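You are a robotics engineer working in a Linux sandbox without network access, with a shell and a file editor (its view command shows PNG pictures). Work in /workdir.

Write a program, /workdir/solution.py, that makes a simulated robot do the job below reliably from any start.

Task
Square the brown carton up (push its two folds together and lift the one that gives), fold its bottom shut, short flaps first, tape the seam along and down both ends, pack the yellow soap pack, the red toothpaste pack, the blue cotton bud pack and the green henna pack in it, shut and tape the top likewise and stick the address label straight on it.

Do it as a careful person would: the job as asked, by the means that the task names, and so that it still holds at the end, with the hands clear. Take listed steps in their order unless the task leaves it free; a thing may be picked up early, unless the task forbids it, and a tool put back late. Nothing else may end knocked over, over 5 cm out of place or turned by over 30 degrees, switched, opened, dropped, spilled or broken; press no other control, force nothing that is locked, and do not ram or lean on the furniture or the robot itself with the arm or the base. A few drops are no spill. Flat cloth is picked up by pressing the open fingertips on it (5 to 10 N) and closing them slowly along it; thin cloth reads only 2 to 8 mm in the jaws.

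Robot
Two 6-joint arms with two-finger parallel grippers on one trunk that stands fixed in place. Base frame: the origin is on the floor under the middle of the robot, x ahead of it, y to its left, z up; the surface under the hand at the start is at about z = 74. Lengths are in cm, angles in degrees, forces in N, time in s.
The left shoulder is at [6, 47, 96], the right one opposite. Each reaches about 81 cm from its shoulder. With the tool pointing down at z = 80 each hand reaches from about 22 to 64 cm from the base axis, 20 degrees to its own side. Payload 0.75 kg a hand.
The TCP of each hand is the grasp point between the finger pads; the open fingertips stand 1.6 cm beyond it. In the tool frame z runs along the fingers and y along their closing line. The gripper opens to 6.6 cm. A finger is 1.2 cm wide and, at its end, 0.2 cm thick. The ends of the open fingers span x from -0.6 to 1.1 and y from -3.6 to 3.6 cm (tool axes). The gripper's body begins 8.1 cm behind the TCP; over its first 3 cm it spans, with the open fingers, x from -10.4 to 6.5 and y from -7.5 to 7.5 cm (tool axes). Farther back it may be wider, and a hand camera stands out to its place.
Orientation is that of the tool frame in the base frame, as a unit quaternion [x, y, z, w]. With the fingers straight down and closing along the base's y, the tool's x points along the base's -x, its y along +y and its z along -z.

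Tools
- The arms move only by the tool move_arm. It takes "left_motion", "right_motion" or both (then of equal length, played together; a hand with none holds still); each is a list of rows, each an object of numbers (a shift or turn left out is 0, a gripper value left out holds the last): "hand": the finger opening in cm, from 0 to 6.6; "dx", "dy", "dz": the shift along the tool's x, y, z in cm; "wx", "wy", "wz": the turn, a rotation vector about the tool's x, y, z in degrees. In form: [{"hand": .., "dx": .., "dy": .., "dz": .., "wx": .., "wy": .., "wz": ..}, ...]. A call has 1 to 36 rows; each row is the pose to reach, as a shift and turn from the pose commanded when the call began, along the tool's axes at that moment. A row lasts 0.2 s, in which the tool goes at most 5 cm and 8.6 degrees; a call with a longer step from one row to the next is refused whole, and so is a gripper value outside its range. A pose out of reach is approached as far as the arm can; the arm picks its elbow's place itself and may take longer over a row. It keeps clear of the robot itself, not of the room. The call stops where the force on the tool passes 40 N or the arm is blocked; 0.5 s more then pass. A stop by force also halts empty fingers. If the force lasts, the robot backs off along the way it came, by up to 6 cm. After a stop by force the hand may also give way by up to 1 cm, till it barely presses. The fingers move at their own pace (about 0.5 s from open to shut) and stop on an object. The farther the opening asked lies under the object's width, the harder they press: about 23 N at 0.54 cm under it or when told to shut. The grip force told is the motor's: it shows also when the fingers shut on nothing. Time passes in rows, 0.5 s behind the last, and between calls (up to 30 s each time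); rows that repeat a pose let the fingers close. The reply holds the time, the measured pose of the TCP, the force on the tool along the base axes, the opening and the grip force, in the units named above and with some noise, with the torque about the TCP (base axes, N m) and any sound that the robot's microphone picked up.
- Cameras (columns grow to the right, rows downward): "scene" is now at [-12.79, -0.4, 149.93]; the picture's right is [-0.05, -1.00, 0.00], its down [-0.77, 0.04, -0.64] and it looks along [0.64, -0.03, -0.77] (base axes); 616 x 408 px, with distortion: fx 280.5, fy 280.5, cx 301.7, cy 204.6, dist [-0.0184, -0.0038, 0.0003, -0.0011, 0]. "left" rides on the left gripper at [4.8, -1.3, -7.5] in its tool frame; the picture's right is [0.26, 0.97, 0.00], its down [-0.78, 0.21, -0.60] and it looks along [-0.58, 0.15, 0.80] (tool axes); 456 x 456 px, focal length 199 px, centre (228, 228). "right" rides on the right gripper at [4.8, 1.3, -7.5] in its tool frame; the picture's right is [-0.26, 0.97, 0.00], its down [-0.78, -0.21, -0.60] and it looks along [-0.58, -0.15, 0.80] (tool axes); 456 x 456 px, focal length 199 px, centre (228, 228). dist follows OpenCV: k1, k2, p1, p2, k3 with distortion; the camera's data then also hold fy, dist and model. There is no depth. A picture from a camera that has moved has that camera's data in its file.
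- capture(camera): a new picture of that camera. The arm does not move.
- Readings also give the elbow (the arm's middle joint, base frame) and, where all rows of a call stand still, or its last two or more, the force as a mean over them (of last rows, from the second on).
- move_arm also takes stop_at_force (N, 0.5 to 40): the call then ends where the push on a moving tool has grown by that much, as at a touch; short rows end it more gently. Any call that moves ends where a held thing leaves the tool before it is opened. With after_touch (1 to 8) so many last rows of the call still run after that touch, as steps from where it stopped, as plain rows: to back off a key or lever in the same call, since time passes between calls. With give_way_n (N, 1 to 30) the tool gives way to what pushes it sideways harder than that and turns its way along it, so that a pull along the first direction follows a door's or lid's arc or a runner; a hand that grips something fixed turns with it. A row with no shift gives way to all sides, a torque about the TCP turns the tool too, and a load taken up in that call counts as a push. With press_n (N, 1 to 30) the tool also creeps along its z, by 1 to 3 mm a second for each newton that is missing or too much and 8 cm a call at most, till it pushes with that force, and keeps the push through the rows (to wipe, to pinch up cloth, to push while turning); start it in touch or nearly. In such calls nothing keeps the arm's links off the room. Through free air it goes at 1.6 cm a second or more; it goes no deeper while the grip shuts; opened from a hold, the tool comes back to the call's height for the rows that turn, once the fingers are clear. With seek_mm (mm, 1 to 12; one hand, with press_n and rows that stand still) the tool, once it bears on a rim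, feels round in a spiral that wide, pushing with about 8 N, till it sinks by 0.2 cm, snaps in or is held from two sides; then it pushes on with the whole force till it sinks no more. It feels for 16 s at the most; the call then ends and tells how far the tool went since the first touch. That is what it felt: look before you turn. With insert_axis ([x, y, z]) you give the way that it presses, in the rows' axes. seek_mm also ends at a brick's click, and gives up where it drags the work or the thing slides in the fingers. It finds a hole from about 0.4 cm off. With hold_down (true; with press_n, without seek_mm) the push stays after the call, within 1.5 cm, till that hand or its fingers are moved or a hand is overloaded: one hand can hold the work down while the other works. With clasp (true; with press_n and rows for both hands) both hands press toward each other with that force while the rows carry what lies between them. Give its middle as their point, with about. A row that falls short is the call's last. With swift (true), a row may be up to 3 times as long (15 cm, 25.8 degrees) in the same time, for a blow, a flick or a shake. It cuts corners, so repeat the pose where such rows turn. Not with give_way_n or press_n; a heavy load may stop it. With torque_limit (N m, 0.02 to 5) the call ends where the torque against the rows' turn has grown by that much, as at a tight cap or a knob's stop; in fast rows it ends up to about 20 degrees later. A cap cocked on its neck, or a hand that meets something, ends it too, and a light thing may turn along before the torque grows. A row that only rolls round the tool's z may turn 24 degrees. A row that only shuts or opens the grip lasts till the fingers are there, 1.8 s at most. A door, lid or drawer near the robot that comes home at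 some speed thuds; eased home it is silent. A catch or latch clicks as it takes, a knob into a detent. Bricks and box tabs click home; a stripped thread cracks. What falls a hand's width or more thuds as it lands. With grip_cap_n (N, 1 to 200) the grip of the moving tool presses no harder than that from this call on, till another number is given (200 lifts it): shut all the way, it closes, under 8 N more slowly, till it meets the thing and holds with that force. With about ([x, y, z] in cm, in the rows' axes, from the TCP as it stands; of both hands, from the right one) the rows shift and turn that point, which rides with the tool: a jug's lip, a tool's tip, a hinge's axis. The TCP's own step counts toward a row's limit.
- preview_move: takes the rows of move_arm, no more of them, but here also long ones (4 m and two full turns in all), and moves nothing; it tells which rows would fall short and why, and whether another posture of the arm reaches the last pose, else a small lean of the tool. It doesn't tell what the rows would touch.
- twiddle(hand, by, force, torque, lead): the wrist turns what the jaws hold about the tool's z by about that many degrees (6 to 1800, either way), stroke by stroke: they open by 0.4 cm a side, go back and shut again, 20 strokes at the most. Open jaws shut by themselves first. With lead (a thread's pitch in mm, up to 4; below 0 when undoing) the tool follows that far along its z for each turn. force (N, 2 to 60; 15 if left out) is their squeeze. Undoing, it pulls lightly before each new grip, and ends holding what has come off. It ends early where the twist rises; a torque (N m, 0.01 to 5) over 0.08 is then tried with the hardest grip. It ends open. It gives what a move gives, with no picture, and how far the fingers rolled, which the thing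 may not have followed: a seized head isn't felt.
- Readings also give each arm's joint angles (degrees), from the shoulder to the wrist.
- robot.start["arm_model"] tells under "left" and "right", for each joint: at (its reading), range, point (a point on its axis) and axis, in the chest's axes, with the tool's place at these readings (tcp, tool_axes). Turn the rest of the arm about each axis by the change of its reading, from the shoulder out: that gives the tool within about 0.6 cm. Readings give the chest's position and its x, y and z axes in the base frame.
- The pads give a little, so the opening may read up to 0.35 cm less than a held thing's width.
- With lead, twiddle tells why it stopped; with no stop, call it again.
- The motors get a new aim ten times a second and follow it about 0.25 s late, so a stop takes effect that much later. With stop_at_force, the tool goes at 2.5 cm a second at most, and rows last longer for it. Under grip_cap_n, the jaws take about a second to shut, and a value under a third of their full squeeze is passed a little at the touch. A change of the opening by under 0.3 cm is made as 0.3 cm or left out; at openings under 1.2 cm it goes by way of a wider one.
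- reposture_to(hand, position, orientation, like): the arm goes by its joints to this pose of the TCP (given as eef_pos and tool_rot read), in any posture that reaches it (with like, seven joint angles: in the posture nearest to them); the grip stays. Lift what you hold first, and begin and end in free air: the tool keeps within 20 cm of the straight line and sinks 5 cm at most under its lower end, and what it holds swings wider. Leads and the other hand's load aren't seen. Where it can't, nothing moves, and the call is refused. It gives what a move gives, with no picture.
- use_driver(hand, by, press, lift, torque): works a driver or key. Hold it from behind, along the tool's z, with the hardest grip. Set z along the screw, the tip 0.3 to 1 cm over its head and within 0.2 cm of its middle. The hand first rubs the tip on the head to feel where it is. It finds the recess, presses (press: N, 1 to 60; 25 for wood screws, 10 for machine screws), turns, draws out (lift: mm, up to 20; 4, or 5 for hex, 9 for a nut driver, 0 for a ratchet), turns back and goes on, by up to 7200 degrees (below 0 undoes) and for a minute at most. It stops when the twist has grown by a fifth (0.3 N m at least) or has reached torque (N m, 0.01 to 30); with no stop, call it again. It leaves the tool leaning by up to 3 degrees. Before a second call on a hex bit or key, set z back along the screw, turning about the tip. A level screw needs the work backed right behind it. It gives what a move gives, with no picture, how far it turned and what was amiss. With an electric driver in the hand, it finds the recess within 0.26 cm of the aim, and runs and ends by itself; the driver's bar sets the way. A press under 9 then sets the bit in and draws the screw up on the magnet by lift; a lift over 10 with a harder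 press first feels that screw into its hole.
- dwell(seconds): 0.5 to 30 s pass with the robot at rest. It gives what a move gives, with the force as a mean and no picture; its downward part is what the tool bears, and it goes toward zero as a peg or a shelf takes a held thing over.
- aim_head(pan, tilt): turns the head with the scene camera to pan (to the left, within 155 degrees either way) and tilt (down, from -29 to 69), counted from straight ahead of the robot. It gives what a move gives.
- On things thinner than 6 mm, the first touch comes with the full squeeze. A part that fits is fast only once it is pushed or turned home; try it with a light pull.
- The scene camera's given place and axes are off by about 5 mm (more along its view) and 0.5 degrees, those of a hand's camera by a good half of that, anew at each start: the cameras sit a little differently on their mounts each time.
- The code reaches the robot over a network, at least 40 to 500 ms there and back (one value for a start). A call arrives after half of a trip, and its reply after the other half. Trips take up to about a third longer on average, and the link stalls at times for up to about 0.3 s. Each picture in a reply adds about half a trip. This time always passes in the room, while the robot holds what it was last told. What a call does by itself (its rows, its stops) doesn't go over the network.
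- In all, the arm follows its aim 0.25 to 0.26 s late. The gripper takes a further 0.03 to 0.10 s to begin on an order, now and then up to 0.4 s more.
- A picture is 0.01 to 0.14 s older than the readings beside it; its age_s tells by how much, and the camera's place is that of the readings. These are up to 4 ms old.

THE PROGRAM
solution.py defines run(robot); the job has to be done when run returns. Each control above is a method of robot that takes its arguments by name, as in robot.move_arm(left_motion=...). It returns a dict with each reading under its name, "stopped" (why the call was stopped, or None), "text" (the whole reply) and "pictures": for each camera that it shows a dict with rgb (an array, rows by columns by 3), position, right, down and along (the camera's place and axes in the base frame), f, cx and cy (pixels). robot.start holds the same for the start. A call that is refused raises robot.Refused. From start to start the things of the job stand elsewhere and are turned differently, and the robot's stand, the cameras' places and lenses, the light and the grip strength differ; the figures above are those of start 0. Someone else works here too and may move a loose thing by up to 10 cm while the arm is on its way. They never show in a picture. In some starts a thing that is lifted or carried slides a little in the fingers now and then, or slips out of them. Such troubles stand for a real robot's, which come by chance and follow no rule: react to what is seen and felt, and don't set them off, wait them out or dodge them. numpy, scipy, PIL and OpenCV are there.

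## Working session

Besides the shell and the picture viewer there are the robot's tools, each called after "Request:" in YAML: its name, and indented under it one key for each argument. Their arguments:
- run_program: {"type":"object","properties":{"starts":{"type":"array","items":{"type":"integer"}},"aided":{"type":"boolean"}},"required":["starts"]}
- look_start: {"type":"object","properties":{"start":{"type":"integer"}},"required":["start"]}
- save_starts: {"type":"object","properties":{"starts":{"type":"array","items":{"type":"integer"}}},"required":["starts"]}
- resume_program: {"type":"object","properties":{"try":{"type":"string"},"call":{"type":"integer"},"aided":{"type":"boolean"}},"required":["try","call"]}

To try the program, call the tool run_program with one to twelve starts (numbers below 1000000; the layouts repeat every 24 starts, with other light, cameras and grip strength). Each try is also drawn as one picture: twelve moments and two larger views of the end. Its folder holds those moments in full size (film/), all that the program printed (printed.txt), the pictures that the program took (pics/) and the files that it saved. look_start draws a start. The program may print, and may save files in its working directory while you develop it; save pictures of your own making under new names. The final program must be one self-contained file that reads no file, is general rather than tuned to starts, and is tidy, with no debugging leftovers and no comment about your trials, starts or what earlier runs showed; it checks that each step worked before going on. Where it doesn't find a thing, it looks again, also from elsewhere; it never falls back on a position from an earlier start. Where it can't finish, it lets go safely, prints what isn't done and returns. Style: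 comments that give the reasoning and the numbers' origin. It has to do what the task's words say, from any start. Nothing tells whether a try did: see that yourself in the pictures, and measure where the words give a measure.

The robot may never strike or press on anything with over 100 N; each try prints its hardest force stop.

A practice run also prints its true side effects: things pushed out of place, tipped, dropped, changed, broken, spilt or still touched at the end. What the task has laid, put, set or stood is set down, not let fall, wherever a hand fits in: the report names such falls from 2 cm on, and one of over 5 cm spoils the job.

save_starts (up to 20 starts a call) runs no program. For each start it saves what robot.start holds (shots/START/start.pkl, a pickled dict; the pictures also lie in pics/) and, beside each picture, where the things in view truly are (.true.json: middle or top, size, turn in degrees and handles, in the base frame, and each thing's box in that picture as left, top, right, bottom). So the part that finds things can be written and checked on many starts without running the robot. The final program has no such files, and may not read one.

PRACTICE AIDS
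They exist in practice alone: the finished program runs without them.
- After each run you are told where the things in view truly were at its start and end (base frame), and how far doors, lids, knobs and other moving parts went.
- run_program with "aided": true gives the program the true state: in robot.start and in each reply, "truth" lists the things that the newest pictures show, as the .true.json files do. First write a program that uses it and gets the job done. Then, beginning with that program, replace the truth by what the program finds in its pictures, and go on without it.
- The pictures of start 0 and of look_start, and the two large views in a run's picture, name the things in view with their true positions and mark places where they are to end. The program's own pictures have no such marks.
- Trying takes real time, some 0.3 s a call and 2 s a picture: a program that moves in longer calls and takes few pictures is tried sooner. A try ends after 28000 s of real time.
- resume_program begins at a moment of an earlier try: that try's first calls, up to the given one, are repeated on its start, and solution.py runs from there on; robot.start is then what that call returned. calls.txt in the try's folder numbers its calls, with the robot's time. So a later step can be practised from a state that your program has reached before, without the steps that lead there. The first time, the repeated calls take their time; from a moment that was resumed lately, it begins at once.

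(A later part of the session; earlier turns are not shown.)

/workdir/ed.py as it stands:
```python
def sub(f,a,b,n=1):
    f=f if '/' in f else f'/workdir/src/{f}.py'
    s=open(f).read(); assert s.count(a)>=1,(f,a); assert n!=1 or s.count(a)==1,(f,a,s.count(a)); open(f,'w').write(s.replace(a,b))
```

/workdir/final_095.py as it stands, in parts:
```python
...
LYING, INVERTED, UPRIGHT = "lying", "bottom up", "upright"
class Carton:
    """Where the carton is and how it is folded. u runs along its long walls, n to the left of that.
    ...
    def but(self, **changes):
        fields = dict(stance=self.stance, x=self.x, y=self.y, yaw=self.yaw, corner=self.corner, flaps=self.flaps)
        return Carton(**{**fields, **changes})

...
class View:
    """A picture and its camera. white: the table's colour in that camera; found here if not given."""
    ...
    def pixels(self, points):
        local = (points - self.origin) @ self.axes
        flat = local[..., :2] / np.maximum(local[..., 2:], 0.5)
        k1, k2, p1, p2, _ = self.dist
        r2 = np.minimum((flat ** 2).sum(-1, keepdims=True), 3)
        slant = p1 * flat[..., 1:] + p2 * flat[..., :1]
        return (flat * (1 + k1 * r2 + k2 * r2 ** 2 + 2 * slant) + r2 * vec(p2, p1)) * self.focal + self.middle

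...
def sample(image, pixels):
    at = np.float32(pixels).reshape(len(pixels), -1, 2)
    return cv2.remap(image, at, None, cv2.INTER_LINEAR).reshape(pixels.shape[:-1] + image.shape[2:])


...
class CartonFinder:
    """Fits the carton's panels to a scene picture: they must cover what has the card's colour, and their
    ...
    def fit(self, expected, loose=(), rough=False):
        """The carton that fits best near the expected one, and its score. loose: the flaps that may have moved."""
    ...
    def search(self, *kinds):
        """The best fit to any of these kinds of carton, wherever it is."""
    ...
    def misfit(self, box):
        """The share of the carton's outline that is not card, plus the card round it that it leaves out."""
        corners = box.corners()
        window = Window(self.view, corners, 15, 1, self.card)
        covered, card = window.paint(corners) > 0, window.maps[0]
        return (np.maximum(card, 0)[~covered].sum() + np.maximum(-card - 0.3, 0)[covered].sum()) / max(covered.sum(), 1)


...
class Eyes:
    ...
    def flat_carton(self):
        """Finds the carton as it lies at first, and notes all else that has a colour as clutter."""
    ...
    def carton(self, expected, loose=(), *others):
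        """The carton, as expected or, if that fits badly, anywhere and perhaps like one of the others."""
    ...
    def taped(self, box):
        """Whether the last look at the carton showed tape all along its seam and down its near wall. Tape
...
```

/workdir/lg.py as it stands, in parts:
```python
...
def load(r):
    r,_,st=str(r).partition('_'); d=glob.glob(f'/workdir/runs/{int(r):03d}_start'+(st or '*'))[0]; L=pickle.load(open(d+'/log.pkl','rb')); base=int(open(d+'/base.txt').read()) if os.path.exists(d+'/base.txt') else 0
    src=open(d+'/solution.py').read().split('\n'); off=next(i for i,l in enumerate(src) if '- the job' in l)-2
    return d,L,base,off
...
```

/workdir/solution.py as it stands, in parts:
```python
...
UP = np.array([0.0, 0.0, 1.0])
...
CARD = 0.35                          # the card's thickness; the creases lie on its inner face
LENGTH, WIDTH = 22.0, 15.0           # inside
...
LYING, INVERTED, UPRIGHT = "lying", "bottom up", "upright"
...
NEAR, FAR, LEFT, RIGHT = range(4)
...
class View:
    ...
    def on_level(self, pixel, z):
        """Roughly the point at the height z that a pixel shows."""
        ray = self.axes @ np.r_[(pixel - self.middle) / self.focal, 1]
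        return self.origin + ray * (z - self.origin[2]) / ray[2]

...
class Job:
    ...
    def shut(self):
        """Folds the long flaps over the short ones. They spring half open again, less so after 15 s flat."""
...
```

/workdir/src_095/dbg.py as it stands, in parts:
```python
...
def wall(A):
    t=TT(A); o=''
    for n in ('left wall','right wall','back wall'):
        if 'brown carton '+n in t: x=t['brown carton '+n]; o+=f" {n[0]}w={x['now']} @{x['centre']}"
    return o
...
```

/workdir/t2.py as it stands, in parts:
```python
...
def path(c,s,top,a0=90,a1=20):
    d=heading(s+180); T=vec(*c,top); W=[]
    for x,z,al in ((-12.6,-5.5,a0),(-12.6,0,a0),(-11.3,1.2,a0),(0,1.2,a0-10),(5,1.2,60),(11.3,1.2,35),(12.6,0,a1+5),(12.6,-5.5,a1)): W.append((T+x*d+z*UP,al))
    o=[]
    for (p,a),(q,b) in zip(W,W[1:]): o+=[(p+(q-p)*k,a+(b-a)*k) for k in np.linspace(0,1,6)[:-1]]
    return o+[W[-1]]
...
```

```bash
cd /workdir && ls runs/095_start146/pics | grep scene.png | tr '\n' ' '; echo; sed -n '215,258p' runs/095_start146/calls.txt | cut -c1-140; cat runs/095_start146/printed.txt; nproc
```

```text
000_scene.png 004_scene.png 005_scene.png 050_scene.png 051_scene.png 052_scene.png 053_scene.png 054_scene.png 055_scene.png 056_scene.png 059_scene.png 066_scene.png 068_scene.png 092_scene.png 094_scene.png 114_scene.png 119_scene.png 131_scene.png 133_scene.png 146_scene.png 148_scene.png 156_scene.png 158_scene.png 160_scene.png 161_scene.png 209_scene.png 214_scene.png 225_scene.png 230_scene.png 240_scene.png 245_scene.png 255_scene.png 260_scene.png 269_scene.png 274_scene.png 280_scene.png 281_scene.png 290_scene.png 292_scene.png 306_scene.png 316_scene.png 317_scene.png 326_scene.png 328_scene.png 338_scene.png 349_scene.png 351_scene.png 361_scene.png 372_scene.png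 374_scene.png 384_scene.png 388_scene.png 397_scene.png 399_scene.png 428_scene.png 430_scene.png 432_scene.png 433_scene.png 483_scene.png 487_scene.png 497_scene.png 498_scene.png 509_scene.png 522_scene.png 
215 507.0 s move_arm
216 509.1 s move_arm
217 513.7 s move_arm
218 515.2 s reposture_to
219 518.0 s move_arm
220 518.2 s capture
221 546.2 s move_arm
222 547.8 s reposture_to
223 549.4 s move_arm
224 549.6 s capture
225 551.8 s move_arm
226 553.7 s move_arm
227 555.8 s move_arm
228 558.4 s move_arm
229 560.4 s move_arm
230 564.8 s move_arm
231 566.3 s reposture_to
232 569.1 s move_arm
233 569.3 s capture
234 573.9 s move_arm
235 575.6 s reposture_to
236 576.7 s reposture_to
237 579.6 s move_arm
238 579.9 s capture
239 585.6 s move_arm
240 588.8 s move_arm
241 592.1 s move_arm
242 593.7 s reposture_to
243 597.1 s move_arm
244 597.3 s capture
245 598.7 s capture
246 601.7 s move_arm
247 601.9 s capture
248 603.8 s move_arm
249 604.0 s capture
250 605.2 s move_arm
251 606.5 s move_arm
252 608.3 s move_arm
253 610.5 s move_arm
254 610.6 s capture
255 614.5 s move_arm
256 614.7 s capture
257 616.7 s move_arm
258 617.6 s move_arm
The carton is packed, taped and labelled.
2
```

```bash
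cd /workdir && python3 -c "
import cv2,numpy as np
ims=[]
for k in (214,225,240,255):
    import glob
    fs=sorted(glob.glob('runs/095_start146/pics/*_scene.png'))
    f=min(fs,key=lambda f:abs(int(f.split('/')[-1][:3])-k))
    im=cv2.imread(f); h,w=im.shape[:2]
    c=cv2.resize(im[h//2-50:h//2+110,w//2-70:w//2+110],None,fx=3,fy=3,interpolation=cv2.INTER_CUBIC)
    cv2.putText(c,f.split('/')[-1],(5,20),0,0.6,(0,0,255),2)
    ims.append(c)
cv2.imwrite('v/t.png',np.vstack([np.hstack(ims[:2]),np.hstack(ims[2:])]))
"
```

```text
(no output)
```

View /workdir/v/t.png

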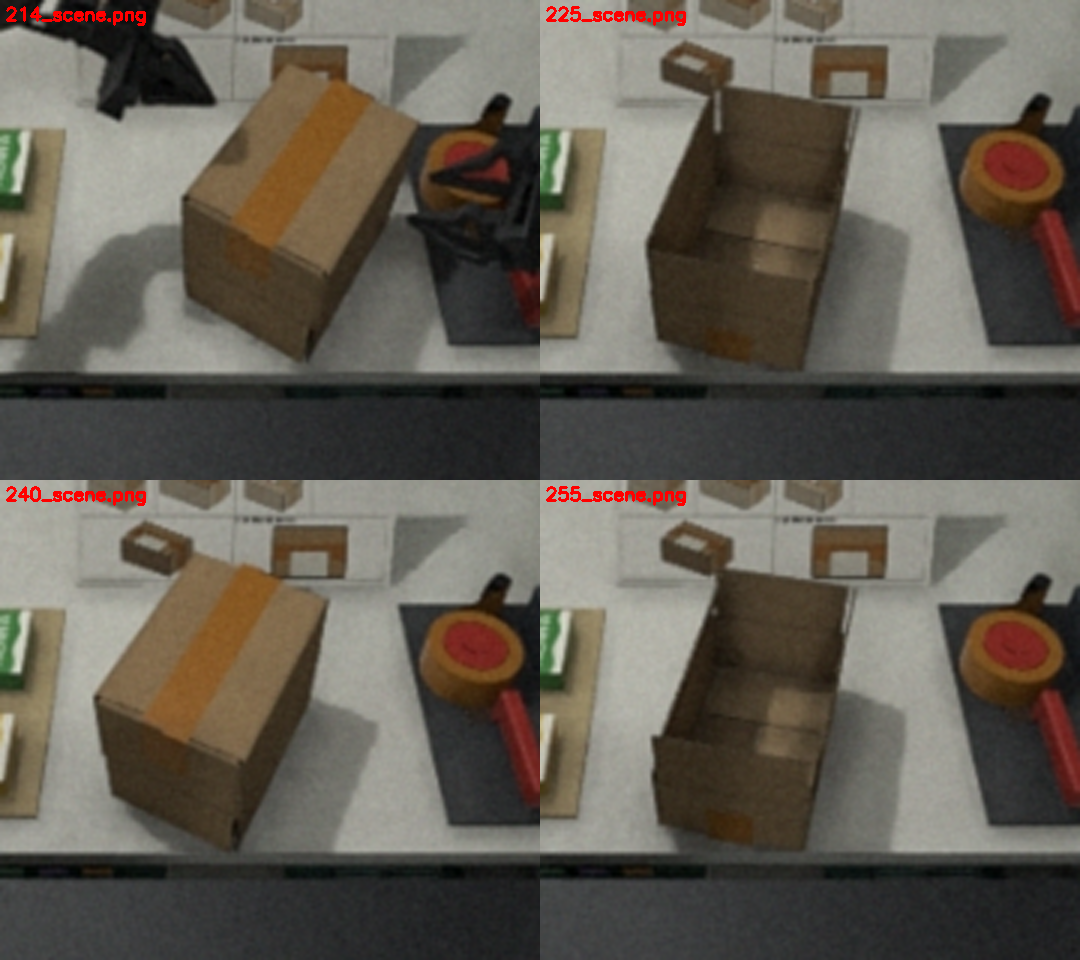

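```bash
cd /workdir && cat > exp/stance.py <<'EOF'
import sys,glob,json,time
sys.path.insert(0,'/workdir')
exec(open(sys.argv[1]).read())
def pic(f):
    d=json.load(open(f[:-4]+'.json')); d['rgb']=cv2.imread(f)[...,::-1]; return d
def fmt(b): return f"{b.stance[:3]} {b.x:.1f},{b.y:.1f} y{b.yaw:.0f} c{b.corner:.0f} f{'/'.join(f'{a:.0f}' for a in b.flaps)}"
class E(Eyes):
    def __init__(s,d):
        s.fs=sorted(glob.glob(d+'/pics/*_scene.png')); s.w=None; s.clutter=None
    def at(s,f): s.f=f; return s
    def view(s,camera='scene'):
        v=View(pic(s.f),s.w); s.w=v.white; return v
if __name__=='__main__':
    d='runs/095_start146'; e=E(d); P=lambda k:f'{d}/pics/{k:03d}_scene.png'
    e.at(P(4)).view(); e.at(P(56)).flat_carton()
    inv=e.at(P(209)).carton(Carton(INVERTED,39,-11,-32,flaps=(96,96,90,90))); print(fmt(inv),e.taped(inv))
    goal=Carton(UPRIGHT,39,-2.5,-20)
    for k in (225,240,255):
        v=e.at(P(k)).view(); e.latest=v; F=CartonFinder(v,e.clutter)
        a=F.fit(goal); print(k,'goal',fmt(a[0]),round(a[1]),round(F.misfit(a[0]),3))
        for at in (inv,a[0]):
            b=F.fit(inv.but(x=at.x,y=at.y,yaw=at.yaw)); print('   inv',fmt(b[0]),round(b[1]),round(F.misfit(b[0]),3),e.taped(b[0]))
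        for kinds in ((goal,),(inv,)):
            t=time.time(); w=F.search(*kinds); print('   search',fmt(w[0]),round(w[1]),round(F.misfit(w[0]),3),e.taped(w[0]),round(time.time()-t))
EOF
python3 exp/stance.py final_095.py
```

```text
bot 40.5,-11.2 y-32 c87 f96/96/90/90 True
225 goal upr 38.1,-2.5 y-15 c90 f0/0/0/0 5099 0.026
   inv bot 38.1,-2.5 y-14 c89 f96/96/90/90 4923 0.025 False
   inv bot 38.1,-2.6 y-14 c91 f96/96/90/90 4929 0.027 False
   search upr 37.9,-2.5 y-14 c90 f4/-1/1/10 5192 0.02 False 12
   search bot 38.1,-2.5 y-14 c89 f75/86/95/91 5132 0.025 False 10
240 goal upr 39.0,-2.3 y-26 c86 f0/0/0/0 4125 0.025
   inv bot 39.2,-2.4 y-26 c87 f96/96/90/90 4418 0.022 True
   inv bot 39.3,-2.4 y-26 c86 f96/96/90/90 4419 0.02 True
   search upr 39.0,-2.3 y-26 c85 f-1/-1/-0/1 4149 0.024 False 12
   search bot 39.3,-2.4 y-25 c87 f74/90/93/87 4486 0.02 True 12
255 goal upr 37.9,-2.5 y-12 c90 f0/0/0/0 4579 0.061
   inv bot 38.0,-2.5 y-12 c91 f96/96/90/90 4235 0.06 False
   inv bot 37.9,-2.5 y-12 c89 f96/96/90/90 4242 0.063 False
   search upr 37.8,-2.3 y-13 c91 f3/-1/26/11 4920 0.021 False 13
   search bot 37.9,-2.9 y-12 c90 f90/86/97/93 4454 0.067 False 11
```

```bash
cd /workdir && sed -n '172,222p' runs/095_start146/calls.txt | cut -c1-100 | paste - - - | column -t; head -3 runs/095_start146/calls.txt; ls runs/095_start146; sed -n 140,296p solution.py
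```

```text
1 1.2 s aim_head
2 5.3 s move_arm
3 5.5 s capture
calls.txt
film
film.png
pics
printed.txt
solution.py
class Arms:
    """Turns paths in the base frame into move_arm rows. Each joint's reading is off by a fixed offset. The
    joints are soft too: each trails its aim by its friction and sags by a slowly changing bias. Either
    makes a centimetre or more at the hand, so the rows allow for all three."""

    FRICTION = vec(0.15, 0.5, 0.45, 0.4, 0.3, 0.3)      # degrees, half the gap between coming from either side

    def __init__(self, robot):
        self.robot = robot
        self.last = robot.start
        self.offset = {side: np.zeros(6) for side in SIDE}      # true joint angles less their readings
        self.cmd = {side: self.pose(side) for side in SIDE}     # where each hand is meant to be
        self.sent = dict(self.cmd)                              # what the robot was told for that
        self.bias = {side: np.zeros(6) for side in SIDE}
        self.drag = {side: np.zeros(6) for side in SIDE}        # the way each joint last turned, -1 to 1
        self.loaded = False
        self.heard = ""

    def call(self, control, **arguments):
        try:
            self.last = control(**arguments)
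        except self.robot.Refused as refusal:
            raise Trouble(refusal) from None

    def reading(self, side):
        return vec(*self.last[side + "_eef_pos"]), Rot.from_quat(self.last[side + "_tool_rot"]).as_matrix()

    def pose(self, side):
        return arm_chain(side, self.angles(side, self.reading(side)) + self.offset[side])[:2]

    def correct(self, side, offset):
        self.cmd[side] = arm_chain(side, self.angles(side, self.cmd[side]) + offset - self.offset[side])[:2]
        self.offset[side] = offset

    def joints(self, side):
        return np.delete(vec(*self.last[side + "_joint angles"]), 2)

    def opening(self, side):
        return self.last[side + "_opening"]

    def angles(self, side, pose, near=None):
        return posture(side, *pose[:2], near=self.joints(side) if near is None else near, margin=-20)

    def lead(self, side, q0, q1):
        """The pose to ask for, so that the joints go from q0 to q1."""
        self.drag[side] = np.clip(self.drag[side] + (q1 - q0) / 0.15, -1, 1)
        return arm_chain(side, q1 - self.offset[side] - self.bias[side] + self.FRICTION * self.drag[side])[:2]

    def trim(self, side):
        """Learns the bias from a hand that hangs free."""
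        lag = self.angles(side, self.reading(side)) - self.angles(side, self.sent[side])
        self.bias[side] = np.clip(lag + self.FRICTION * self.drag[side], -4, 4)

    def play(self, paths, **options):
        """paths: {side: [(p, R, opening), ...]}, one entry a row. Returns why it stopped, or None."""
        n = max(len(path) for path in paths.values())
        paths = {side: path + path[-1:] * (n - len(path)) for side, path in paths.items()}
        done = min(n, 36)
        motions, ends = {}, {}
        for side, path in paths.items():
            p0, R0 = self.sent[side]
            q = self.angles(side, self.cmd[side])
            motions[side + "_motion"] = rows = []
            for row in path[:done]:
                q, before = self.angles(side, row, q), q
                p, R = ends[side] = self.lead(side, before, q)
                shift, swing = R0.T @ (p - p0), Rot.from_matrix(R0.T @ R).as_rotvec(degrees=True)
                rows.append(dict(zip(("dx", "dy", "dz", "wx", "wy", "wz"), map(float, (*shift, *swing)))))
                if row[2] is not None:
                    rows[-1]["hand"] = float(row[2])
        self.call(self.robot.move_arm, **motions, **options)
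        self.heard += str(self.last.get("heard", ""))
        why = self.last["stopped"] or next((key for key in self.last if "out of reach" in key), None)
        idle = {side: self.cmd[side] for side in SIDE if side not in paths}
        # A stop takes the aims of both hands back to where they are, also that of one that only presses.
        for side in SIDE if self.last["stopped"] else paths:
            self.cmd[side], self.sent[side] = (self.pose(side), self.reading(side)) if why else (paths[side][done - 1][:2], ends[side])
        # Card that slides off the fingers is told as a lost load, and rows can't lead through a straight wrist.
        slid, straight = "left the tool" in str(why) and not self.loaded, "this posture" in str(self.last.get(why))
        if slid or straight:
            done = 1 + min(range(done), key=lambda k: sum(
                np.linalg.norm(path[k][0] - self.cmd[side][0]) + angle_between(path[k][1], self.cmd[side][1]) / 5
                for side, path in paths.items()))
            if straight:
                side = why.split()[0]
                done = next((k + 1 for k in range(done, n) if abs(self.angles(side, paths[side][k])[4]) > 10), n)
                self.repost(side, posture(side, *paths[side][done - 1][:2], near=self.joints(side)))
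            why = self.go(step=1.5, swing=3, options=options, **idle, **{side: path[done - 1] for side, path in paths.items()})
        if why or done == n:
            return why
        return self.play({side: path[done:] for side, path in paths.items()}, **options)

    def travel(self, then={}, **goals):
        """Through free air by the joints, so that the wrist never has to spin round a straight line.
        then: the poses that are to follow; the wrist arrives in the posture that can go through them."""
        ways = {}
        for side, (p, R, *grip) in goals.items():
            q0 = self.angles(side, self.cmd[side])
            q1 = posture_for(side, [(p, R)] + then.get(side, []), q0)
            fine = [arm_chain(side, q0 + (q1 - q0) * k)[:2] for k in np.linspace(0, 1, 21)]
            n = 20 * max(max(np.linalg.norm(a[0] - b[0]) / 3.5, angle_between(a[1], b[1]) / 7) for a, b in zip(fine, fine[1:]))
            n = max(1, math.ceil(max(n, np.abs(q1 - q0).max() / 12)))
            # The first row is short, as it also takes up the change of lead.
            ways[side] = [(q0 + (q1 - q0) * i / n, grip[0] if grip else None) for i in (0.2, *range(1, n + 1))]
        rows = lambda side, way: [(*arm_chain(side, q)[:2], grip) for q, grip in way]
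        straight = lambda step: abs(step[0][4]) < 14
        while any(ways.values()):
            # Rows can't lead through a straight wrist, where two of its axes fall together.
            bent = {side: next((i for i, step in enumerate(way) if straight(step)), len(way)) for side, way in ways.items()}
            if any(bent.values()):
                why = self.play({side: rows(side, ways[side][:n]) for side, n in bent.items() if n})
                if why:
                    return why
            for side, n in bent.items():
                way = ways[side]
                if n < len(way):
                    n = next((i for i in range(n, len(way)) if not straight(way[i]) or i > n + 5), len(way) - 1)
                    self.repost(side, way[n][0])
                ways[side] = way[n + 1:]
        for side in goals:
            self.trim(side)
        return None

    def repost(self, side, q):
        p, R = self.lead(side, self.joints(side), q)
        self.call(self.robot.reposture_to, hand=side, position=p.tolist(), like=np.insert(q, 2, 0).tolist(),
                  orientation=Rot.from_matrix(R).as_quat().tolist())
        self.cmd[side], self.sent[side] = arm_chain(side, q)[:2], (p, R)

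    def go(self, step=3.0, swing=6.5, hold=0, options={}, **goals):
        """Straight moves through the waypoints (p, R[, opening]) of each hand, in step with each other."""
        goals = {side: goal if isinstance(goal, list) else [goal] for side, goal in goals.items()}
        paths = {side: [] for side in goals}
        at = {side: self.cmd[side] for side in goals}
        for k in range(max(len(goal) for goal in goals.values())):
            leg = {side: (*goal[min(k, len(goal) - 1)], None)[:3] for side, goal in goals.items()}
            n = max(1, math.ceil(max(max(np.linalg.norm(p - at[side][0]) / step, angle_between(at[side][1], R) / swing)
                                     for side, (p, R, _) in leg.items())))
            for side, (p, R, grip) in leg.items():
                p0, R0 = at[side]
                w = Rot.from_matrix(R0.T @ R).as_rotvec(degrees=True)
                # A long first row is split, as it also takes up the change of lead.
                split = [0.2] if k == 0 and step > 1.5 else []
                paths[side] += [(p0 + (p - p0) * i / n, R0 @ rotation(w * i / n), grip)
                                for i in (*split, *range(1, n + 1))]
                at[side] = (p, R)
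        return self.play({side: path + path[-1:] * hold for side, path in paths.items()}, **options)

    def wait(self, seconds):
        self.call(self.robot.dwell, seconds=seconds)

    def picture(self, camera):
        return self.robot.capture(camera=camera)["pictures"][camera]


def arm_chain(side, q):
    """The TCP's pose at these joint angles, and each joint's (point, axis)."""bash: column: command not found
```

```bash
cd /workdir && sed -n '170,222p' runs/095_start146/calls.txt | cut -c1-100 | paste - - - - ; ls runs/095_start146/pics | grep png | awk -F_ '$1<60' | tr '\n' ' '
```

```text
170 402.4 s move_arm	171 404.1 s move_arm	172 405.7 s move_arm	173 407.6 s move_arm
174 414.4 s move_arm	175 414.7 s capture	176 419.7 s move_arm	177 421.0 s reposture_to
178 422.1 s reposture_to	179 424.4 s move_arm	180 424.6 s capture	181 426.5 s move_arm
182 429.3 s move_arm	183 433.7 s move_arm	184 435.0 s move_arm	185 437.5 s move_arm
186 439.5 s move_arm	187 444.1 s move_arm	188 445.7 s reposture_to	189 448.2 s move_arm
190 448.5 s capture	191 454.6 s move_arm	192 456.0 s reposture_to	193 457.2 s reposture_to
194 459.9 s move_arm	195 460.1 s capture	196 461.9 s move_arm	197 464.0 s move_arm
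198 468.4 s move_arm	199 469.9 s move_arm	200 472.4 s move_arm	201 474.6 s move_arm
202 479.2 s move_arm	203 480.8 s reposture_to	204 483.3 s move_arm	205 483.6 s capture
206 489.9 s move_arm	207 491.1 s reposture_to	208 492.3 s reposture_to	209 494.4 s move_arm
210 494.6 s capture	211 496.4 s move_arm	212 498.7 s move_arm	213 503.1 s move_arm
214 504.4 s move_arm	215 507.0 s move_arm	216 509.1 s move_arm	217 513.7 s move_arm
218 515.2 s reposture_to	219 518.0 s move_arm	220 518.2 s capture	221 546.2 s move_arm
222 547.8 s reposture_to			
000_left.png 000_right.png 000_scene.png 004_scene.png 005_scene.png 009_left.png 013_left.png 017_left.png 021_left.png 025_left.png 031_right.png 035_right.png 039_right.png 043_right.png 047_right.png 050_scene.png 051_scene.png 052_scene.png 053_scene.png 054_scene.png 055_scene.png 056_scene.png 059_scene.png 
```

```bash
cd /workdir && cat > exp/stance2.py <<'EOF'
import sys
sys.argv=[sys.argv[0],'final_095.py']+sys.argv[1:]
src=open('exp/stance.py').read().split("if __name__")[0]; exec(src)
def contrast(v,box):
    def redness(middle, way, *across):
        points = middle + np.multiply.outer((-1, 0, 1), way)[:, None] + np.multiply.outer(across, box.n)
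        red, _, blue = sample(v.rgb, v.pixels(points)).mean((0, 1)) + 0.02
        return math.log(red / blue)
    return [redness(box.top+a*box.u,box.u,-1,-.5,0,.5,1)-redness(box.top+a*box.u,box.u,-6,-5,5,6) for a in range(-9,10,3)]
for d in sorted(sum((glob.glob(f'runs/{r}_start*') for r in sys.argv[2:]),[])):
    e=E(d); num=lambda f:int(f.split('/')[-1][:3])
    rs=sorted(glob.glob(d+'/pics/*_right.png')); ls=sorted(glob.glob(d+'/pics/*_left.png'))
    # the first picture of the left hand after the calibration is that of the first pack
    first_pack=next(num(f) for f in ls if num(f)>150)
    last_gun=max(num(f) for f in rs if num(f)<first_pack)
    fs=[f for f in e.fs if last_gun<num(f)<first_pack]
    e.at(e.fs[1]).view(); e.at(e.fs[9]).flat_carton()
    out=d[5:]
    before=fs[0]; after=fs[2]
    for f,x in ((before,Carton(INVERTED,40,-11,-32,flaps=(96,96,90,90))),(after,Carton(INVERTED,39,-2.5,-20,flaps=(96,96,90,90)))):
        v=e.at(f).view(); F=CartonFinder(v,e.clutter)
        a=F.fit(x); b=F.fit(Carton(UPRIGHT,a[0].x,a[0].y,a[0].yaw))
        c=[np.median(contrast(v,a[0].but(x=a[0].x+s*a[0].n[0],y=a[0].y+s*a[0].n[1]))) for s in (0,-1.5,1.5)]
        out+=f' | {num(f)} inv-upr {a[1]-b[1]:5.0f} c {c[0]:.2f} {c[1]:.2f} {c[2]:.2f}'
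    print(out,flush=True)
EOF
(python3 exp/stance2.py 095 088 > /tmp/a.txt 2>&1 &  python3 exp/stance2.py 090 087 > /tmp/b.txt 2>&1; wait); cat /tmp/a.txt /tmp/b.txt
```

```text
088_start112 | 205 inv-upr   363 c 0.79 0.66 0.67 | 221 inv-upr  -460 c -0.02 -0.03 0.02
088_start113 | 206 inv-upr   321 c 0.83 0.68 0.67 | 222 inv-upr  -396 c -0.01 -0.03 0.09
088_start114 | 210 inv-upr   323 c 0.81 0.69 0.66 | 226 inv-upr  -519 c -0.03 -0.02 0.03
088_start115 | 205 inv-upr   225 c 0.83 0.72 0.66 | 221 inv-upr  -315 c -0.02 -0.04 0.06
088_start116 | 203 inv-upr   407 c 0.79 0.66 0.66 | 219 inv-upr  -415 c -0.01 -0.03 0.05
088_start117 | 207 inv-upr   247 c 0.81 0.68 0.65 | 223 inv-upr  -390 c -0.03 -0.06 0.04
088_start118 | 227 inv-upr   302 c 0.80 0.67 0.65 | 242 inv-upr  -450 c -0.04 -0.08 0.05
088_start119 | 207 inv-upr   316 c 0.80 0.67 0.65 | 223 inv-upr  -494 c -0.03 -0.02 0.03
088_start120 | 201 inv-upr   375 c 0.79 0.64 0.65 | 217 inv-upr  -308 c -0.06 -0.01 0.06
088_start121 | 203 inv-upr   379 c 0.76 0.65 0.63 | 219 inv-upr  -431 c -0.03 -0.05 0.04
088_start122 | 202 inv-upr   273 c 0.78 0.63 0.65 | 218 inv-upr  -297 c -0.05 -0.01 0.04
088_start123 | 204 inv-upr   393 c 0.75 0.64 0.64 | 220 inv-upr  -396 c -0.04 -0.03 0.03
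095_start136 | 209 inv-upr   262 c 0.77 0.63 0.65 | 225 inv-upr  -212 c -0.02 -0.04 0.05
095_start137 | 206 inv-upr   389 c 0.90 0.71 0.75 | 222 inv-upr  -354 c 0.03 -0.05 0.11
095_start138 | 210 inv-upr   286 c 0.80 0.66 0.68 | 226 inv-upr  -333 c -0.01 -0.04 0.05
095_start139 | 207 inv-upr   304 c 0.82 0.65 0.70 | 223 inv-upr  -357 c -0.03 -0.04 0.02
095_start140 | 209 inv-upr   286 c 0.82 0.66 0.66 | 225 inv-upr  -225 c 0.00 -0.01 0.04
095_start141 | 203 inv-upr   393 c 0.79 0.66 0.66 | 219 inv-upr  -425 c -0.03 -0.03 0.07
095_start142 | 206 inv-upr   373 c 0.82 0.66 0.70 | 222 inv-upr  -317 c -0.00 -0.02 0.08
095_start143 | 206 inv-upr   284 c 0.82 0.67 0.69 | 222 inv-upr  -259 c -0.03 -0.04 0.06
095_start144 | 211 inv-upr   259 c 0.78 0.65 0.64 | 227 inv-upr  -229 c -0.02 -0.04 0.03
095_start145 | 206 inv-upr   423 c 0.78 0.61 0.67 | 222 inv-upr  -322 c -0.02 -0.02 0.09
095_start146 | 209 inv-upr   241 c 0.80 0.62 0.65 | 225 inv-upr  -170 c -0.04 -0.04 0.05
095_start147 | 219 inv-upr   261 c 0.81 0.65 0.68 | 235 inv-upr  -353 c -0.04 -0.04 0.03
087_start100 | 209 inv-upr   286 c 0.84 0.69 0.67 | 225 inv-upr  -307 c -0.05 -0.05 0.05
087_start101 | 204 inv-upr   334 c 0.80 0.68 0.64 | 220 inv-upr  -478 c -0.02 -0.04 0.04
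087_start102 | 206 inv-upr   389 c 0.77 0.65 0.64 | 222 inv-upr  -296 c -0.02 -0.04 0.08
087_start103 | 209 inv-upr   274 c 0.80 0.66 0.66 | 225 inv-upr  -374 c -0.03 -0.05 0.03
087_start104 | 208 inv-upr   298 c 0.86 0.70 0.72 | 224 inv-upr  -437 c -0.04 -0.06 0.04
087_start105 | 207 inv-upr   315 c 0.80 0.65 0.66 | 223 inv-upr  -334 c -0.02 -0.05 0.06
087_start106 | 206 inv-upr   342 c 0.81 0.62 0.70 | 222 inv-upr  -331 c -0.03 -0.02 0.06
087_start107 | 218 inv-upr   365 c 0.81 0.68 0.66 | 234 inv-upr  -567 c -0.02 -0.06 0.02
087_start108 | 231 inv-upr   289 c 0.82 0.66 0.68 | 246 inv-upr  -390 c -0.01 -0.05 0.08
087_start109 | 212 inv-upr   372 c 0.83 0.65 0.69 | 228 inv-upr  -397 c -0.03 -0.03 0.05
087_start110 | 207 inv-upr   318 c 0.82 0.68 0.68 | 223 inv-upr  -526 c -0.03 -0.06 0.08
087_start111 | 207 inv-upr   378 c 0.78 0.66 0.64 | 223 inv-upr  -384 c -0.02 -0.04 0.08
090_start124 | 211 inv-upr   413 c 0.79 0.67 0.64 | 227 inv-upr  -482 c -0.04 -0.05 0.04
090_start125 | 209 inv-upr   442 c 0.80 0.65 0.67 | 225 inv-upr  -328 c -0.02 -0.01 0.05
090_start126 | 203 inv-upr   320 c 0.78 0.68 0.64 | 219 inv-upr  -600 c -0.04 -0.04 0.03
090_start127 | 204 inv-upr   279 c 0.78 0.63 0.65 | 220 inv-upr  -409 c -0.01 -0.03 0.06
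090_start128 | 205 inv-upr   295 c 0.76 0.65 0.61 | 221 inv-upr  -197 c -0.03 -0.01 0.03
090_start129 | 207 inv-upr   382 c 0.77 0.60 0.65 | 223 inv-upr  -190 c -0.03 -0.02 0.08
090_start130 | 217 inv-upr   334 c 0.78 0.66 0.66 | 233 inv-upr  -327 c -0.02 -0.03 0.05
090_start131 | 205 inv-upr   328 c 0.86 0.68 0.72 | 221 inv-upr  -515 c -0.01 -0.04 0.03
090_start132 | 205 inv-upr   276 c 0.80 0.66 0.65 | 221 inv-upr  -269 c -0.02 -0.03 0.03
090_start133 | 213 inv-upr   276 c 0.79 0.68 0.65 | 229 inv-upr  -272 c -0.01 -0.02 0.06
090_start134 | 207 inv-upr   262 c 0.82 0.66 0.70 | 223 inv-upr  -310 c -0.03 -0.05 0.04
090_start135 | 213 inv-upr   349 c 0.80 0.64 0.66 | 229 inv-upr  -315 c -0.02 -0.05 0.07
```

```bash
cd /workdir && cat ed.py fin.sh && python3 - <<'EOF'
from ed import sub
sub('eyes','''    def search(self, *kinds):
        """The best fit to any of these kinds of carton, wherever it is."""''','''    def search(self, kind):
        """The best fit to a carton that stands like this one, wherever it is."""''')
sub('eyes','''        guesses = []
        for kind in kinds:
            if kind.stance == LYING:
                shapes = [kind.but(corner=corner) for corner in (2, 28, 60, 90)]
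            else:
                # Long flaps come to rest spread, straight up or half shut.
                rests = ((-48, -48), (-48, 0), (-48, 54), (0, -48), (-8, -8), (54, 54))
                shapes = [kind] + [kind.but(flaps=(*kind.flaps[:2], *long)) for long in rests]
                shapes += [kind.but(flaps=(kind.flaps[NEAR], 100, *long)) for long in rests if kind.flaps[FAR] < 60]
            for shape in shapes:
                for by in (0, -30, 30, -65, 65):
                    guess = shape.but(yaw=shape.yaw + by)
                    shift = self.view.on_level(middle, guess.centre[2]) - guess.centre
                    guesses.append(self.fit(guess.but(x=guess.x + shift[0], y=guess.y + shift[1]), rough=True))
        fits = []
        for stance in {kind.stance for kind in kinds}:
            best = sorted((fit for fit in guesses if fit[0].stance == stance), key=lambda fit: -fit[1])[:5]
            fits += [self.fit(guess, () if stance == LYING else (LEFT, RIGHT, NEAR, FAR)) for guess, _ in best]
        return max(fits, key=lambda fit: fit[1])
''','''        if kind.stance == LYING:
            shapes, loose = [kind.but(corner=corner) for corner in (2, 28, 60, 90)], ()
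        else:
            # Long flaps come to rest spread, straight up or half shut.
            rests, loose = ((-48, -48), (-48, 0), (-48, 54), (0, -48), (-8, -8), (54, 54)), (LEFT, RIGHT, NEAR, FAR)
            shapes = [kind] + [kind.but(flaps=(*kind.flaps[:2], *long)) for long in rests]
            shapes += [kind.but(flaps=(kind.flaps[NEAR], 100, *long)) for long in rests if kind.flaps[FAR] < 60]
        guesses = []
        for shape in shapes:
            for by in (0, -30, 30, -65, 65):
                guess = shape.but(yaw=shape.yaw + by)
                shift = self.view.on_level(middle, guess.centre[2]) - guess.centre
                guesses.append(self.fit(guess.but(x=guess.x + shift[0], y=guess.y + shift[1]), rough=True))
        best = sorted(guesses, key=lambda fit: -fit[1])[:5]
        return max((self.fit(guess, loose) for guess, _ in best), key=lambda fit: fit[1])
''')
sub('eyes','''        self.latest = self.view()
        finder = CartonFinder(self.latest, self.clutter)
        # Upright and open, or bottom up and shut, it has nearly the same outline, so both are always tried.
        fit = finder.fit(expected, loose)
        fit = max([fit] + [finder.fit(other.but(x=at.x, y=at.y, yaw=at.yaw), loose) for other in others for at in (other, fit[0])],
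                  key=lambda fit: fit[1])
        if finder.misfit(fit[0]) > 0.045:
            wider = finder.search(expected, *others)
            if wider[1] > fit[1] + 100:
                fit = wider
        return fit[0]
''','''        def merit(fit):
            # Upright and open, or bottom up and shut, it has nearly the same outline, so there the tape decides.
            box, score = fit
            if box.stance == INVERTED and any(kind.stance == UPRIGHT for kind in kinds):
                return score + (1000 if np.median(self.tape_on(box)) > 0.35 else -1000)
            return score

        self.latest = self.view()
        finder, kinds = CartonFinder(self.latest, self.clutter), (expected, *others)
        fit = finder.fit(expected, loose)
        fit = max([fit] + [finder.fit(other.but(x=at.x, y=at.y, yaw=at.yaw), loose) for other in others for at in (other, fit[0])],
                  key=merit)
        if finder.misfit(fit[0]) > 0.045:
            wider = max(map(finder.search, kinds), key=merit)
            if merit(wider) > merit(fit) + 100:
                fit = wider
        return fit[0]
''')
sub('eyes','''    def taped(self, box):
        """Whether the last look at the carton showed tape all along its seam and down its near wall. Tape
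        raises log red/blue over the card's beside it by 0.7, but by only 0.3 where it mirrors the table."""
''','''    def tape_on(self, box):
        """By how much the last look at the carton showed log red/blue higher than on the card to either side:
        at places along its seam and, lastly, on its near wall."""
''')
sub('eyes','''        places = [(box.top + along * box.u, box.u, 0.35) for along in range(-9, 10, 3)]
        places.append((box.top - (LENGTH / 2 + CARD) * box.u - 2 * UP, UP / 2, 0.15))
        return all(redness(middle, way, -1, -0.5, 0, 0.5, 1) > redness(middle, way, -6, -5, 5, 6) + least for middle, way, least in places)
''','''        places = [(box.top + along * box.u, box.u) for along in range(-9, 10, 3)]
        places.append((box.top - (LENGTH / 2 + CARD) * box.u - 2 * UP, UP / 2))
        return [redness(*place, -1, -0.5, 0, 0.5, 1) - redness(*place, -6, -5, 5, 6) for place in places]

    def taped(self, box):
        """Tape is redder than card by 0.7, but by only 0.3 on the wall, where it mirrors the table."""
        *seam, wall = self.tape_on(box)
        return min(seam) > 0.35 and wall > 0.15
''')
EOF
./fin.sh; diff final_095.py solution.py | wc -l
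cat > exp/stance3.py <<'EOF'
import sys
sys.argv=[sys.argv[0],'solution.py']
exec(open('exp/stance.py').read().split("if __name__")[0])
d='runs/095_start146'; e=E(d); P=lambda k:f'{d}/pics/{k:03d}_scene.png'
e.at(P(4)).view(); print(fmt(e.at(P(56)).flat_carton()))
inv=e.at(P(209)).carton(Carton(INVERTED,39,-11,-32,flaps=(96,96,90,90))); print(fmt(inv),e.taped(inv))
goal=Carton(UPRIGHT,39,-2.5,-20)
for k in (209,225,240,255):
    t=time.time(); print(k,fmt(e.at(P(k)).carton(goal,(),inv)),'|',fmt(e.carton(inv,range(4),goal)),round(time.time()-t))
print(fmt(e.at(P(131)).carton(Carton(INVERTED,39,-5,-90),(),Carton(LYING,36,-5,-90,90))))
print(fmt(e.at(P(114)).carton(Carton(INVERTED,39,-5,-90),(),Carton(LYING,36,-5,-90,90))))
EOF
python3 exp/stance3.py
```

```text
def sub(f,a,b,n=1):
    f=f if '/' in f else f'/workdir/src/{f}.py'
    s=open(f).read(); assert s.count(a)>=1,(f,a); assert n!=1 or s.count(a)==1,(f,a,s.count(a)); open(f,'w').write(s.replace(a,b))
#!/bin/bash
cd /workdir; cat src/head.py src/core.py src/model.py src/eyes.py src/job.py src/run.py > solution.py; python3 -m py_compile solution.py
85
lyi 44.1,2.2 y-90 c2 f0/0/0/0
bot 40.5,-11.2 y-32 c87 f96/96/90/90 True
209 bot 40.5,-11.2 y-32 c87 f96/96/90/90 | bot 40.6,-11.2 y-32 c86 f74/94/92/87 7
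225 upr 38.1,-2.5 y-15 c90 f0/0/0/0 | upr 38.1,-2.4 y-15 c90 f2/-0/1/10 7
240 bot 39.3,-2.4 y-26 c86 f96/96/90/90 | bot 39.3,-2.4 y-26 c87 f75/87/97/97 7
255 upr 37.8,-2.3 y-13 c91 f3/-1/26/11 | upr 37.7,-2.5 y-13 c91 f4/-1/9/14 29
bot 38.8,-4.9 y-90 c90 f0/0/0/0
lyi 35.6,-8.5 y-94 c90 f0/0/0/0
```

```bash
cd /workdir && cp solution.py final_096.py && rm -rf src_096 && cp -r src src_096
```

```text
(no output)
```

Request:
run_program:
  starts: [148,149,150,151,152,153,154,155,156,157,158,159]

```text
start 148: the program ran to its end; ended at 897 s after 439 calls; force stops 0; side effects: none; picture: runs/096_start148/film.png
truly, at the start (base frame, cm): brown carton middle [47.1, 5.1, 74.2], turned -102.0 degrees; yellow soap pack middle [41.5, 26.0, 76.4], turned -2.0 degrees; brown carton inside top [43.0, 6.0, 81.8], turned -102.0 degrees; red toothpaste pack middle [44.0, 35.0, 76.4], turned -2.0 degrees; blue cotton bud pack middle [59.2, 34.6, 76.6], turned -2.0 degrees; green henna pack middle [56.5, 25.6, 76.5], turned -2.0 degrees; address label middle [56.2, -45.8, 82.3], turned -82.0 degrees; brown carton back bottom flap middle [35.6, -7.8, 75.1], turned to 0.0 degrees (shut 90.0, open 0.0); brown carton back wall middle [44.1, -9.6, 75.1], turned to 178.0 degrees (shut 90.0, open 0.0); brown carton front bottom flap middle [38.7, 6.9, 74.2], turned to 0.0 degrees (shut 90.0, open 0.0); brown carton back top flap middle [52.6, -11.3, 75.1], turned to 0.0 degrees (shut 90.0, open 0.0); beige parts board middle [50.1, 29.8, 74.4], turned -92.0 degrees; brown carton left bottom flap middle [39.7, 10.2, 74.8], turned to 0.0 degrees (shut 90.0, open 0.0); brown carton left wall middle [47.8, 8.6, 74.8], turned to 2.0 degrees (shut 90.0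, open 0.0); brown carton front top flap middle [55.6, 3.4, 74.2], turned to 0.0 degrees (shut 90.0, open 0.0); red tape gun middle [50.7, -32.6, 77.7], turned 8.0 degrees
truly, at the end (base frame, cm): brown carton middle [42.5, -15.2, 79.0], turned 179.0 degrees; yellow soap pack middle [40.4, -4.1, 76.2], turned -2.0 degrees; brown carton inside top [42.7, -7.5, 74.8], turned 179.0 degrees; red toothpaste pack middle [40.4, -11.1, 76.3], turned -2.0 degrees; blue cotton bud pack middle [40.5, -2.7, 79.6], turned -4.0 degrees; green henna pack middle [40.1, -10.6, 79.6], turned -3.0 degrees; address label middle [42.5, -11.0, 84.0], turned -91.0 degrees; red tape gun middle [51.4, -32.9, 77.7], turned 7.0 degrees; black parts board middle [51.7, -39.3, 74.4], turned -82.0 degrees; label feeder middle [58.8, -45.4, 78.5], turned -82.0 degrees; brown carton front top flap middle [42.6, -11.4, 83.8], turned to 90.3 degrees (shut 90.0, open 0.0); beige parts board middle [50.1, 29.8, 74.4], turned -92.0 degrees; brown carton right top flap middle [35.1, -7.3, 83.4], turned to 90.0 degrees (shut 90.0, open 0.0); brown carton left top flap middle [49.8, -7.7, 83.3], turned to 91.5 degrees (shut 90.0, open 0.0); brown carton front bottom flap middle [42.6, -11.4, 74.2], turned to 90.0 degrees (shut 90.0, open 0.0); brown carton back top flap middle [42.3, -3.6, 83.8], turned to 90.2 degrees (shut 90.0, open 0.0)
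truly, parts that move: brown carton back bottom flap turns from 90 (shut) to 0 (open) degrees: 0 at the start, 0 to 90.5 on the way, 90 at the end; brown carton back wall turns from 90 (shut) to 0 (open) degrees: 178 at the start, 45 to 178 on the way, 91.8 at the end; brown carton front bottom flap turns from 90 (shut) to 0 (open) degrees: 0 at the start, 0 to 90.4 on the way, 90 at the end; brown carton back top flap turns from 90 (shut) to 0 (open) degrees: 0 at the start, -101.6 to 90.5 on the way, 90.2 at the end; brown carton left bottom flap turns from 90 (shut) to 0 (open) degrees: 0 at the start, 0 to 159.6 on the way, 89.7 at the end; brown carton left wall turns from 90 (shut) to 0 (open) degrees: 2 at the start, 2 to 135 on the way, 88.2 at the end; brown carton front top flap turns from 90 (shut) to 0 (open) degrees: 0 at the start, -99.5 to 90.7 on the way, 90.3 at the end; brown carton left top flap turns from 90 (shut) to 0 (open) degrees: 0 at the start, 0 to 153.3 on the way, 91.5 at the end
The carton is packed, taped and labelled.

start 149: the program ran to its end; ended at 969 s after 441 calls; force stops 0; side effects: none; picture: runs/096_start149/film.png
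truly, at the start (base frame, cm): brown carton middle [45.8, 5.7, 74.2], turned -76.0 degrees; yellow soap pack middle [42.7, 26.1, 76.4], turned 0.0 degrees; brown carton inside top [41.8, 4.7, 81.8], turned -76.0 degrees; red toothpaste pack middle [45.1, 35.1, 76.4], turned 0.0 degrees; blue cotton bud pack middle [60.3, 35.0, 76.6], turned 0.0 degrees; green henna pack middle [57.7, 26.0, 76.5], turned 0.0 degrees; address label middle [55.3, -46.7, 82.3], turned -85.0 degrees; brown carton back bottom flap middle [41.1, -11.0, 75.1], turned to 0.0 degrees (shut 90.0, open 0.0); brown carton front bottom flap middle [37.5, 3.6, 74.2], turned to 0.0 degrees (shut 90.0, open 0.0); brown carton back wall middle [49.5, -8.9, 75.1], turned to 178.0 degrees (shut 90.0, open 0.0); brown carton left bottom flap middle [37.0, 7.1, 74.8], turned to 0.0 degrees (shut 90.0, open 0.0); brown carton left wall middle [45.0, 9.1, 74.8], turned to 2.0 degrees (shut 90.0, open 0.0); beige parts board middle [51.3, 30.0, 74.4], turned -90.0 degrees; brown carton back top flap middle [57.8, -6.8, 75.1], turned to 0.0 degrees (shut 90.0, open 0.0); brown carton left top flap middle [53.0, 11.1, 74.8], turned to 0.0 degrees (shut 90.0, open 0.0); brown carton front top flap middle [54.2, 7.8, 74.2], turned to 0.0 degrees (shut 90.0, open 0.0)
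truly, at the end (base frame, cm): brown carton middle [42.6, -15.2, 79.0], turned 180.0 degrees; yellow soap pack middle [40.3, -4.2, 76.2], turned -3.0 degrees; brown carton inside top [42.6, -7.6, 74.8], turned 180.0 degrees; red toothpaste pack middle [40.0, -11.2, 76.3], turned -1.0 degrees; blue cotton bud pack middle [40.3, -3.9, 79.6], turned -3.0 degrees; green henna pack middle [39.9, -10.9, 79.6], turned -3.0 degrees; address label middle [43.5, -10.9, 84.0], turned -90.0 degrees; red tape gun middle [51.1, -32.4, 77.7], turned 6.0 degrees; black parts board middle [51.2, -40.1, 74.4], turned -85.0 degrees; label feeder middle [57.9, -46.5, 78.5], turned -85.0 degrees; brown carton front top flap middle [42.6, -11.4, 83.8], turned to 90.3 degrees (shut 90.0, open 0.0); beige parts board middle [51.3, 30.0, 74.4], turned -90.0 degrees; brown carton right top flap middle [35.1, -7.4, 83.4], turned to 90.0 degrees (shut 90.0, open 0.0); brown carton left top flap middle [49.8, -7.7, 83.2], turned to 92.6 degrees (shut 90.0, open 0.0); brown carton front bottom flap middle [42.6, -11.4, 74.2], turned to 90.0 degrees (shut 90.0, open 0.0); brown carton back top flap middle [42.3, -3.7, 83.8], turned to 90.2 degrees (shut 90.0, open 0.0)
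truly, parts that move: brown carton back bottom flap turns from 90 (shut) to 0 (open) degrees: 0 at the start, 0 to 90.6 on the way, 90 at the end; brown carton front bottom flap turns from 90 (shut) to 0 (open) degrees: 0 at the start, 0 to 90.6 on the way, 90 at the end; brown carton back wall turns from 90 (shut) to 0 (open) degrees: 178 at the start, 45 to 178 on the way, 91.7 at the end; brown carton left bottom flap turns from 90 (shut) to 0 (open) degrees: 0 at the start, 0 to 159.2 on the way, 89.7 at the end; brown carton left wall turns from 90 (shut) to 0 (open) degrees: 2 at the start, 2 to 135 on the way, 88.3 at the end; brown carton back top flap turns from 90 (shut) to 0 (open) degrees: 0 at the start, -102.7 to 90.4 on the way, 90.2 at the end; brown carton left top flap turns from 90 (shut) to 0 (open) degrees: 0 at the start, 0 to 155.4 on the way, 92.6 at the end; brown carton front top flap turns from 90 (shut) to 0 (open) degrees: 0 at the start, -98.2 to 90.7 on the way, 90.3 at the end
The carton is packed, taped and labelled.

start 150: the program ran to its end; ended at 906 s after 436 calls; force stops 0; side effects: none; picture: runs/096_start150/film.png
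truly, at the start (base frame, cm): brown carton middle [42.7, 2.2, 74.2], turned -83.0 degrees; yellow soap pack middle [35.3, 21.8, 76.4], turned 0.0 degrees; brown carton inside top [38.5, 1.6, 81.8], turned -83.0 degrees; red toothpaste pack middle [37.6, 30.8, 76.4], turned 0.0 degrees; blue cotton bud pack middle [52.8, 30.8, 76.6], turned 0.0 degrees; green henna pack middle [50.3, 21.8, 76.5], turned 0.0 degrees; address label middle [46.1, -46.7, 82.3], turned -90.0 degrees; brown carton back bottom flap middle [36.0, -13.8, 75.1], turned to 0.0 degrees (shut 90.0, open 0.0); brown carton back wall middle [44.6, -12.7, 75.1], turned to 178.0 degrees (shut 90.0, open 0.0); brown carton back top flap middle [53.2, -11.6, 75.1], turned to 0.0 degrees (shut 90.0, open 0.0); brown carton front bottom flap middle [34.1, 1.1, 74.2], turned to 0.0 degrees (shut 90.0, open 0.0); red tape gun middle [42.6, -32.8, 77.7], turned 0.0 degrees; brown carton left bottom flap middle [34.1, 4.6, 74.8], turned to 0.0 degrees (shut 90.0, open 0.0); brown carton left wall middle [42.2, 5.6, 74.8], turned to 2.0 degrees (shut 90.0, open 0.0); brown carton front top flap middle [51.2, 3.3, 74.2], turned to 0.0 degrees (shut 90.0, open 0.0); brown carton left top flap middle [50.4, 6.7, 74.8], turned to 0.0 degrees (shut 90.0, open 0.0)
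truly, at the end (base frame, cm): brown carton middle [42.6, -15.4, 79.0], turned 178.0 degrees; yellow soap pack middle [40.4, -4.1, 76.2], turned -6.0 degrees; red toothpaste pack middle [40.0, -11.2, 76.3], turned -1.0 degrees; blue cotton bud pack middle [41.1, -3.0, 79.6], turned -7.0 degrees; green henna pack middle [40.0, -11.0, 79.6], turned -3.0 degrees; address label middle [43.2, -11.8, 84.0], turned -92.0 degrees; red tape gun middle [43.5, -32.5, 77.7], turned -1.0 degrees; label feeder middle [48.7, -46.7, 78.5], turned -90.0 degrees; black parts board middle [42.6, -39.7, 74.4], turned -90.0 degrees; brown carton front top flap middle [42.7, -11.6, 83.8], turned to 90.3 degrees (shut 90.0, open 0.0); brown carton right top flap middle [35.3, -7.4, 83.4], turned to 90.0 degrees (shut 90.0, open 0.0); brown carton left top flap middle [50.1, -8.1, 83.2], turned to 93.9 degrees (shut 90.0, open 0.0); beige parts board middle [43.8, 25.8, 74.4], turned -90.0 degrees; brown carton front bottom flap middle [42.7, -11.6, 74.2], turned to 90.0 degrees (shut 90.0, open 0.0); yellow t-shirt middle [66.9, 46.2, 77.4], its own corners (two of the hem, then the upper outer ends) [[62.9, 44.0, 74.5], [66.6, 43.8, 74.6], [73.2, 38.3, 74.5], [66.7, 52.3, 77.8]], the middle of its top edge [71.5, 48.5, 74.6], 19% lying open; brown carton back top flap middle [42.6, -3.9, 83.8], turned to 90.1 degrees (shut 90.0, open 0.0)
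truly, parts that move: brown carton back bottom flap turns from 90 (shut) to 0 (open) degrees: 0 at the start, 0 to 90.7 on the way, 90 at the end; brown carton back wall turns from 90 (shut) to 0 (open) degrees: 178 at the start, 45 to 178 on the way, 91.5 at the end; brown carton back top flap turns from 90 (shut) to 0 (open) degrees: 0 at the start, -103.5 to 90.6 on the way, 90.1 at the end; brown carton front bottom flap turns from 90 (shut) to 0 (open) degrees: 0 at the start, 0 to 90.6 on the way, 90 at the end; brown carton left bottom flap turns from 90 (shut) to 0 (open) degrees: 0 at the start, 0 to 158.7 on the way, 89.7 at the end; brown carton left wall turns from 90 (shut) to 0 (open) degrees: 2 at the start, 2 to 135 on the way, 88.5 at the end; brown carton front top flap turns from 90 (shut) to 0 (open) degrees: 0 at the start, -97.1 to 91.3 on the way, 90.3 at the end; brown carton left top flap turns from 90 (shut) to 0 (open) degrees: 0 at the start, 0 to 157.5 on the way, 93.9 at the end
The carton is packed, taped and labelled.

start 151: the program ran to its end; ended at 970 s after 425 calls; force stops 0; side effects: none; picture: runs/096_start151/film.png
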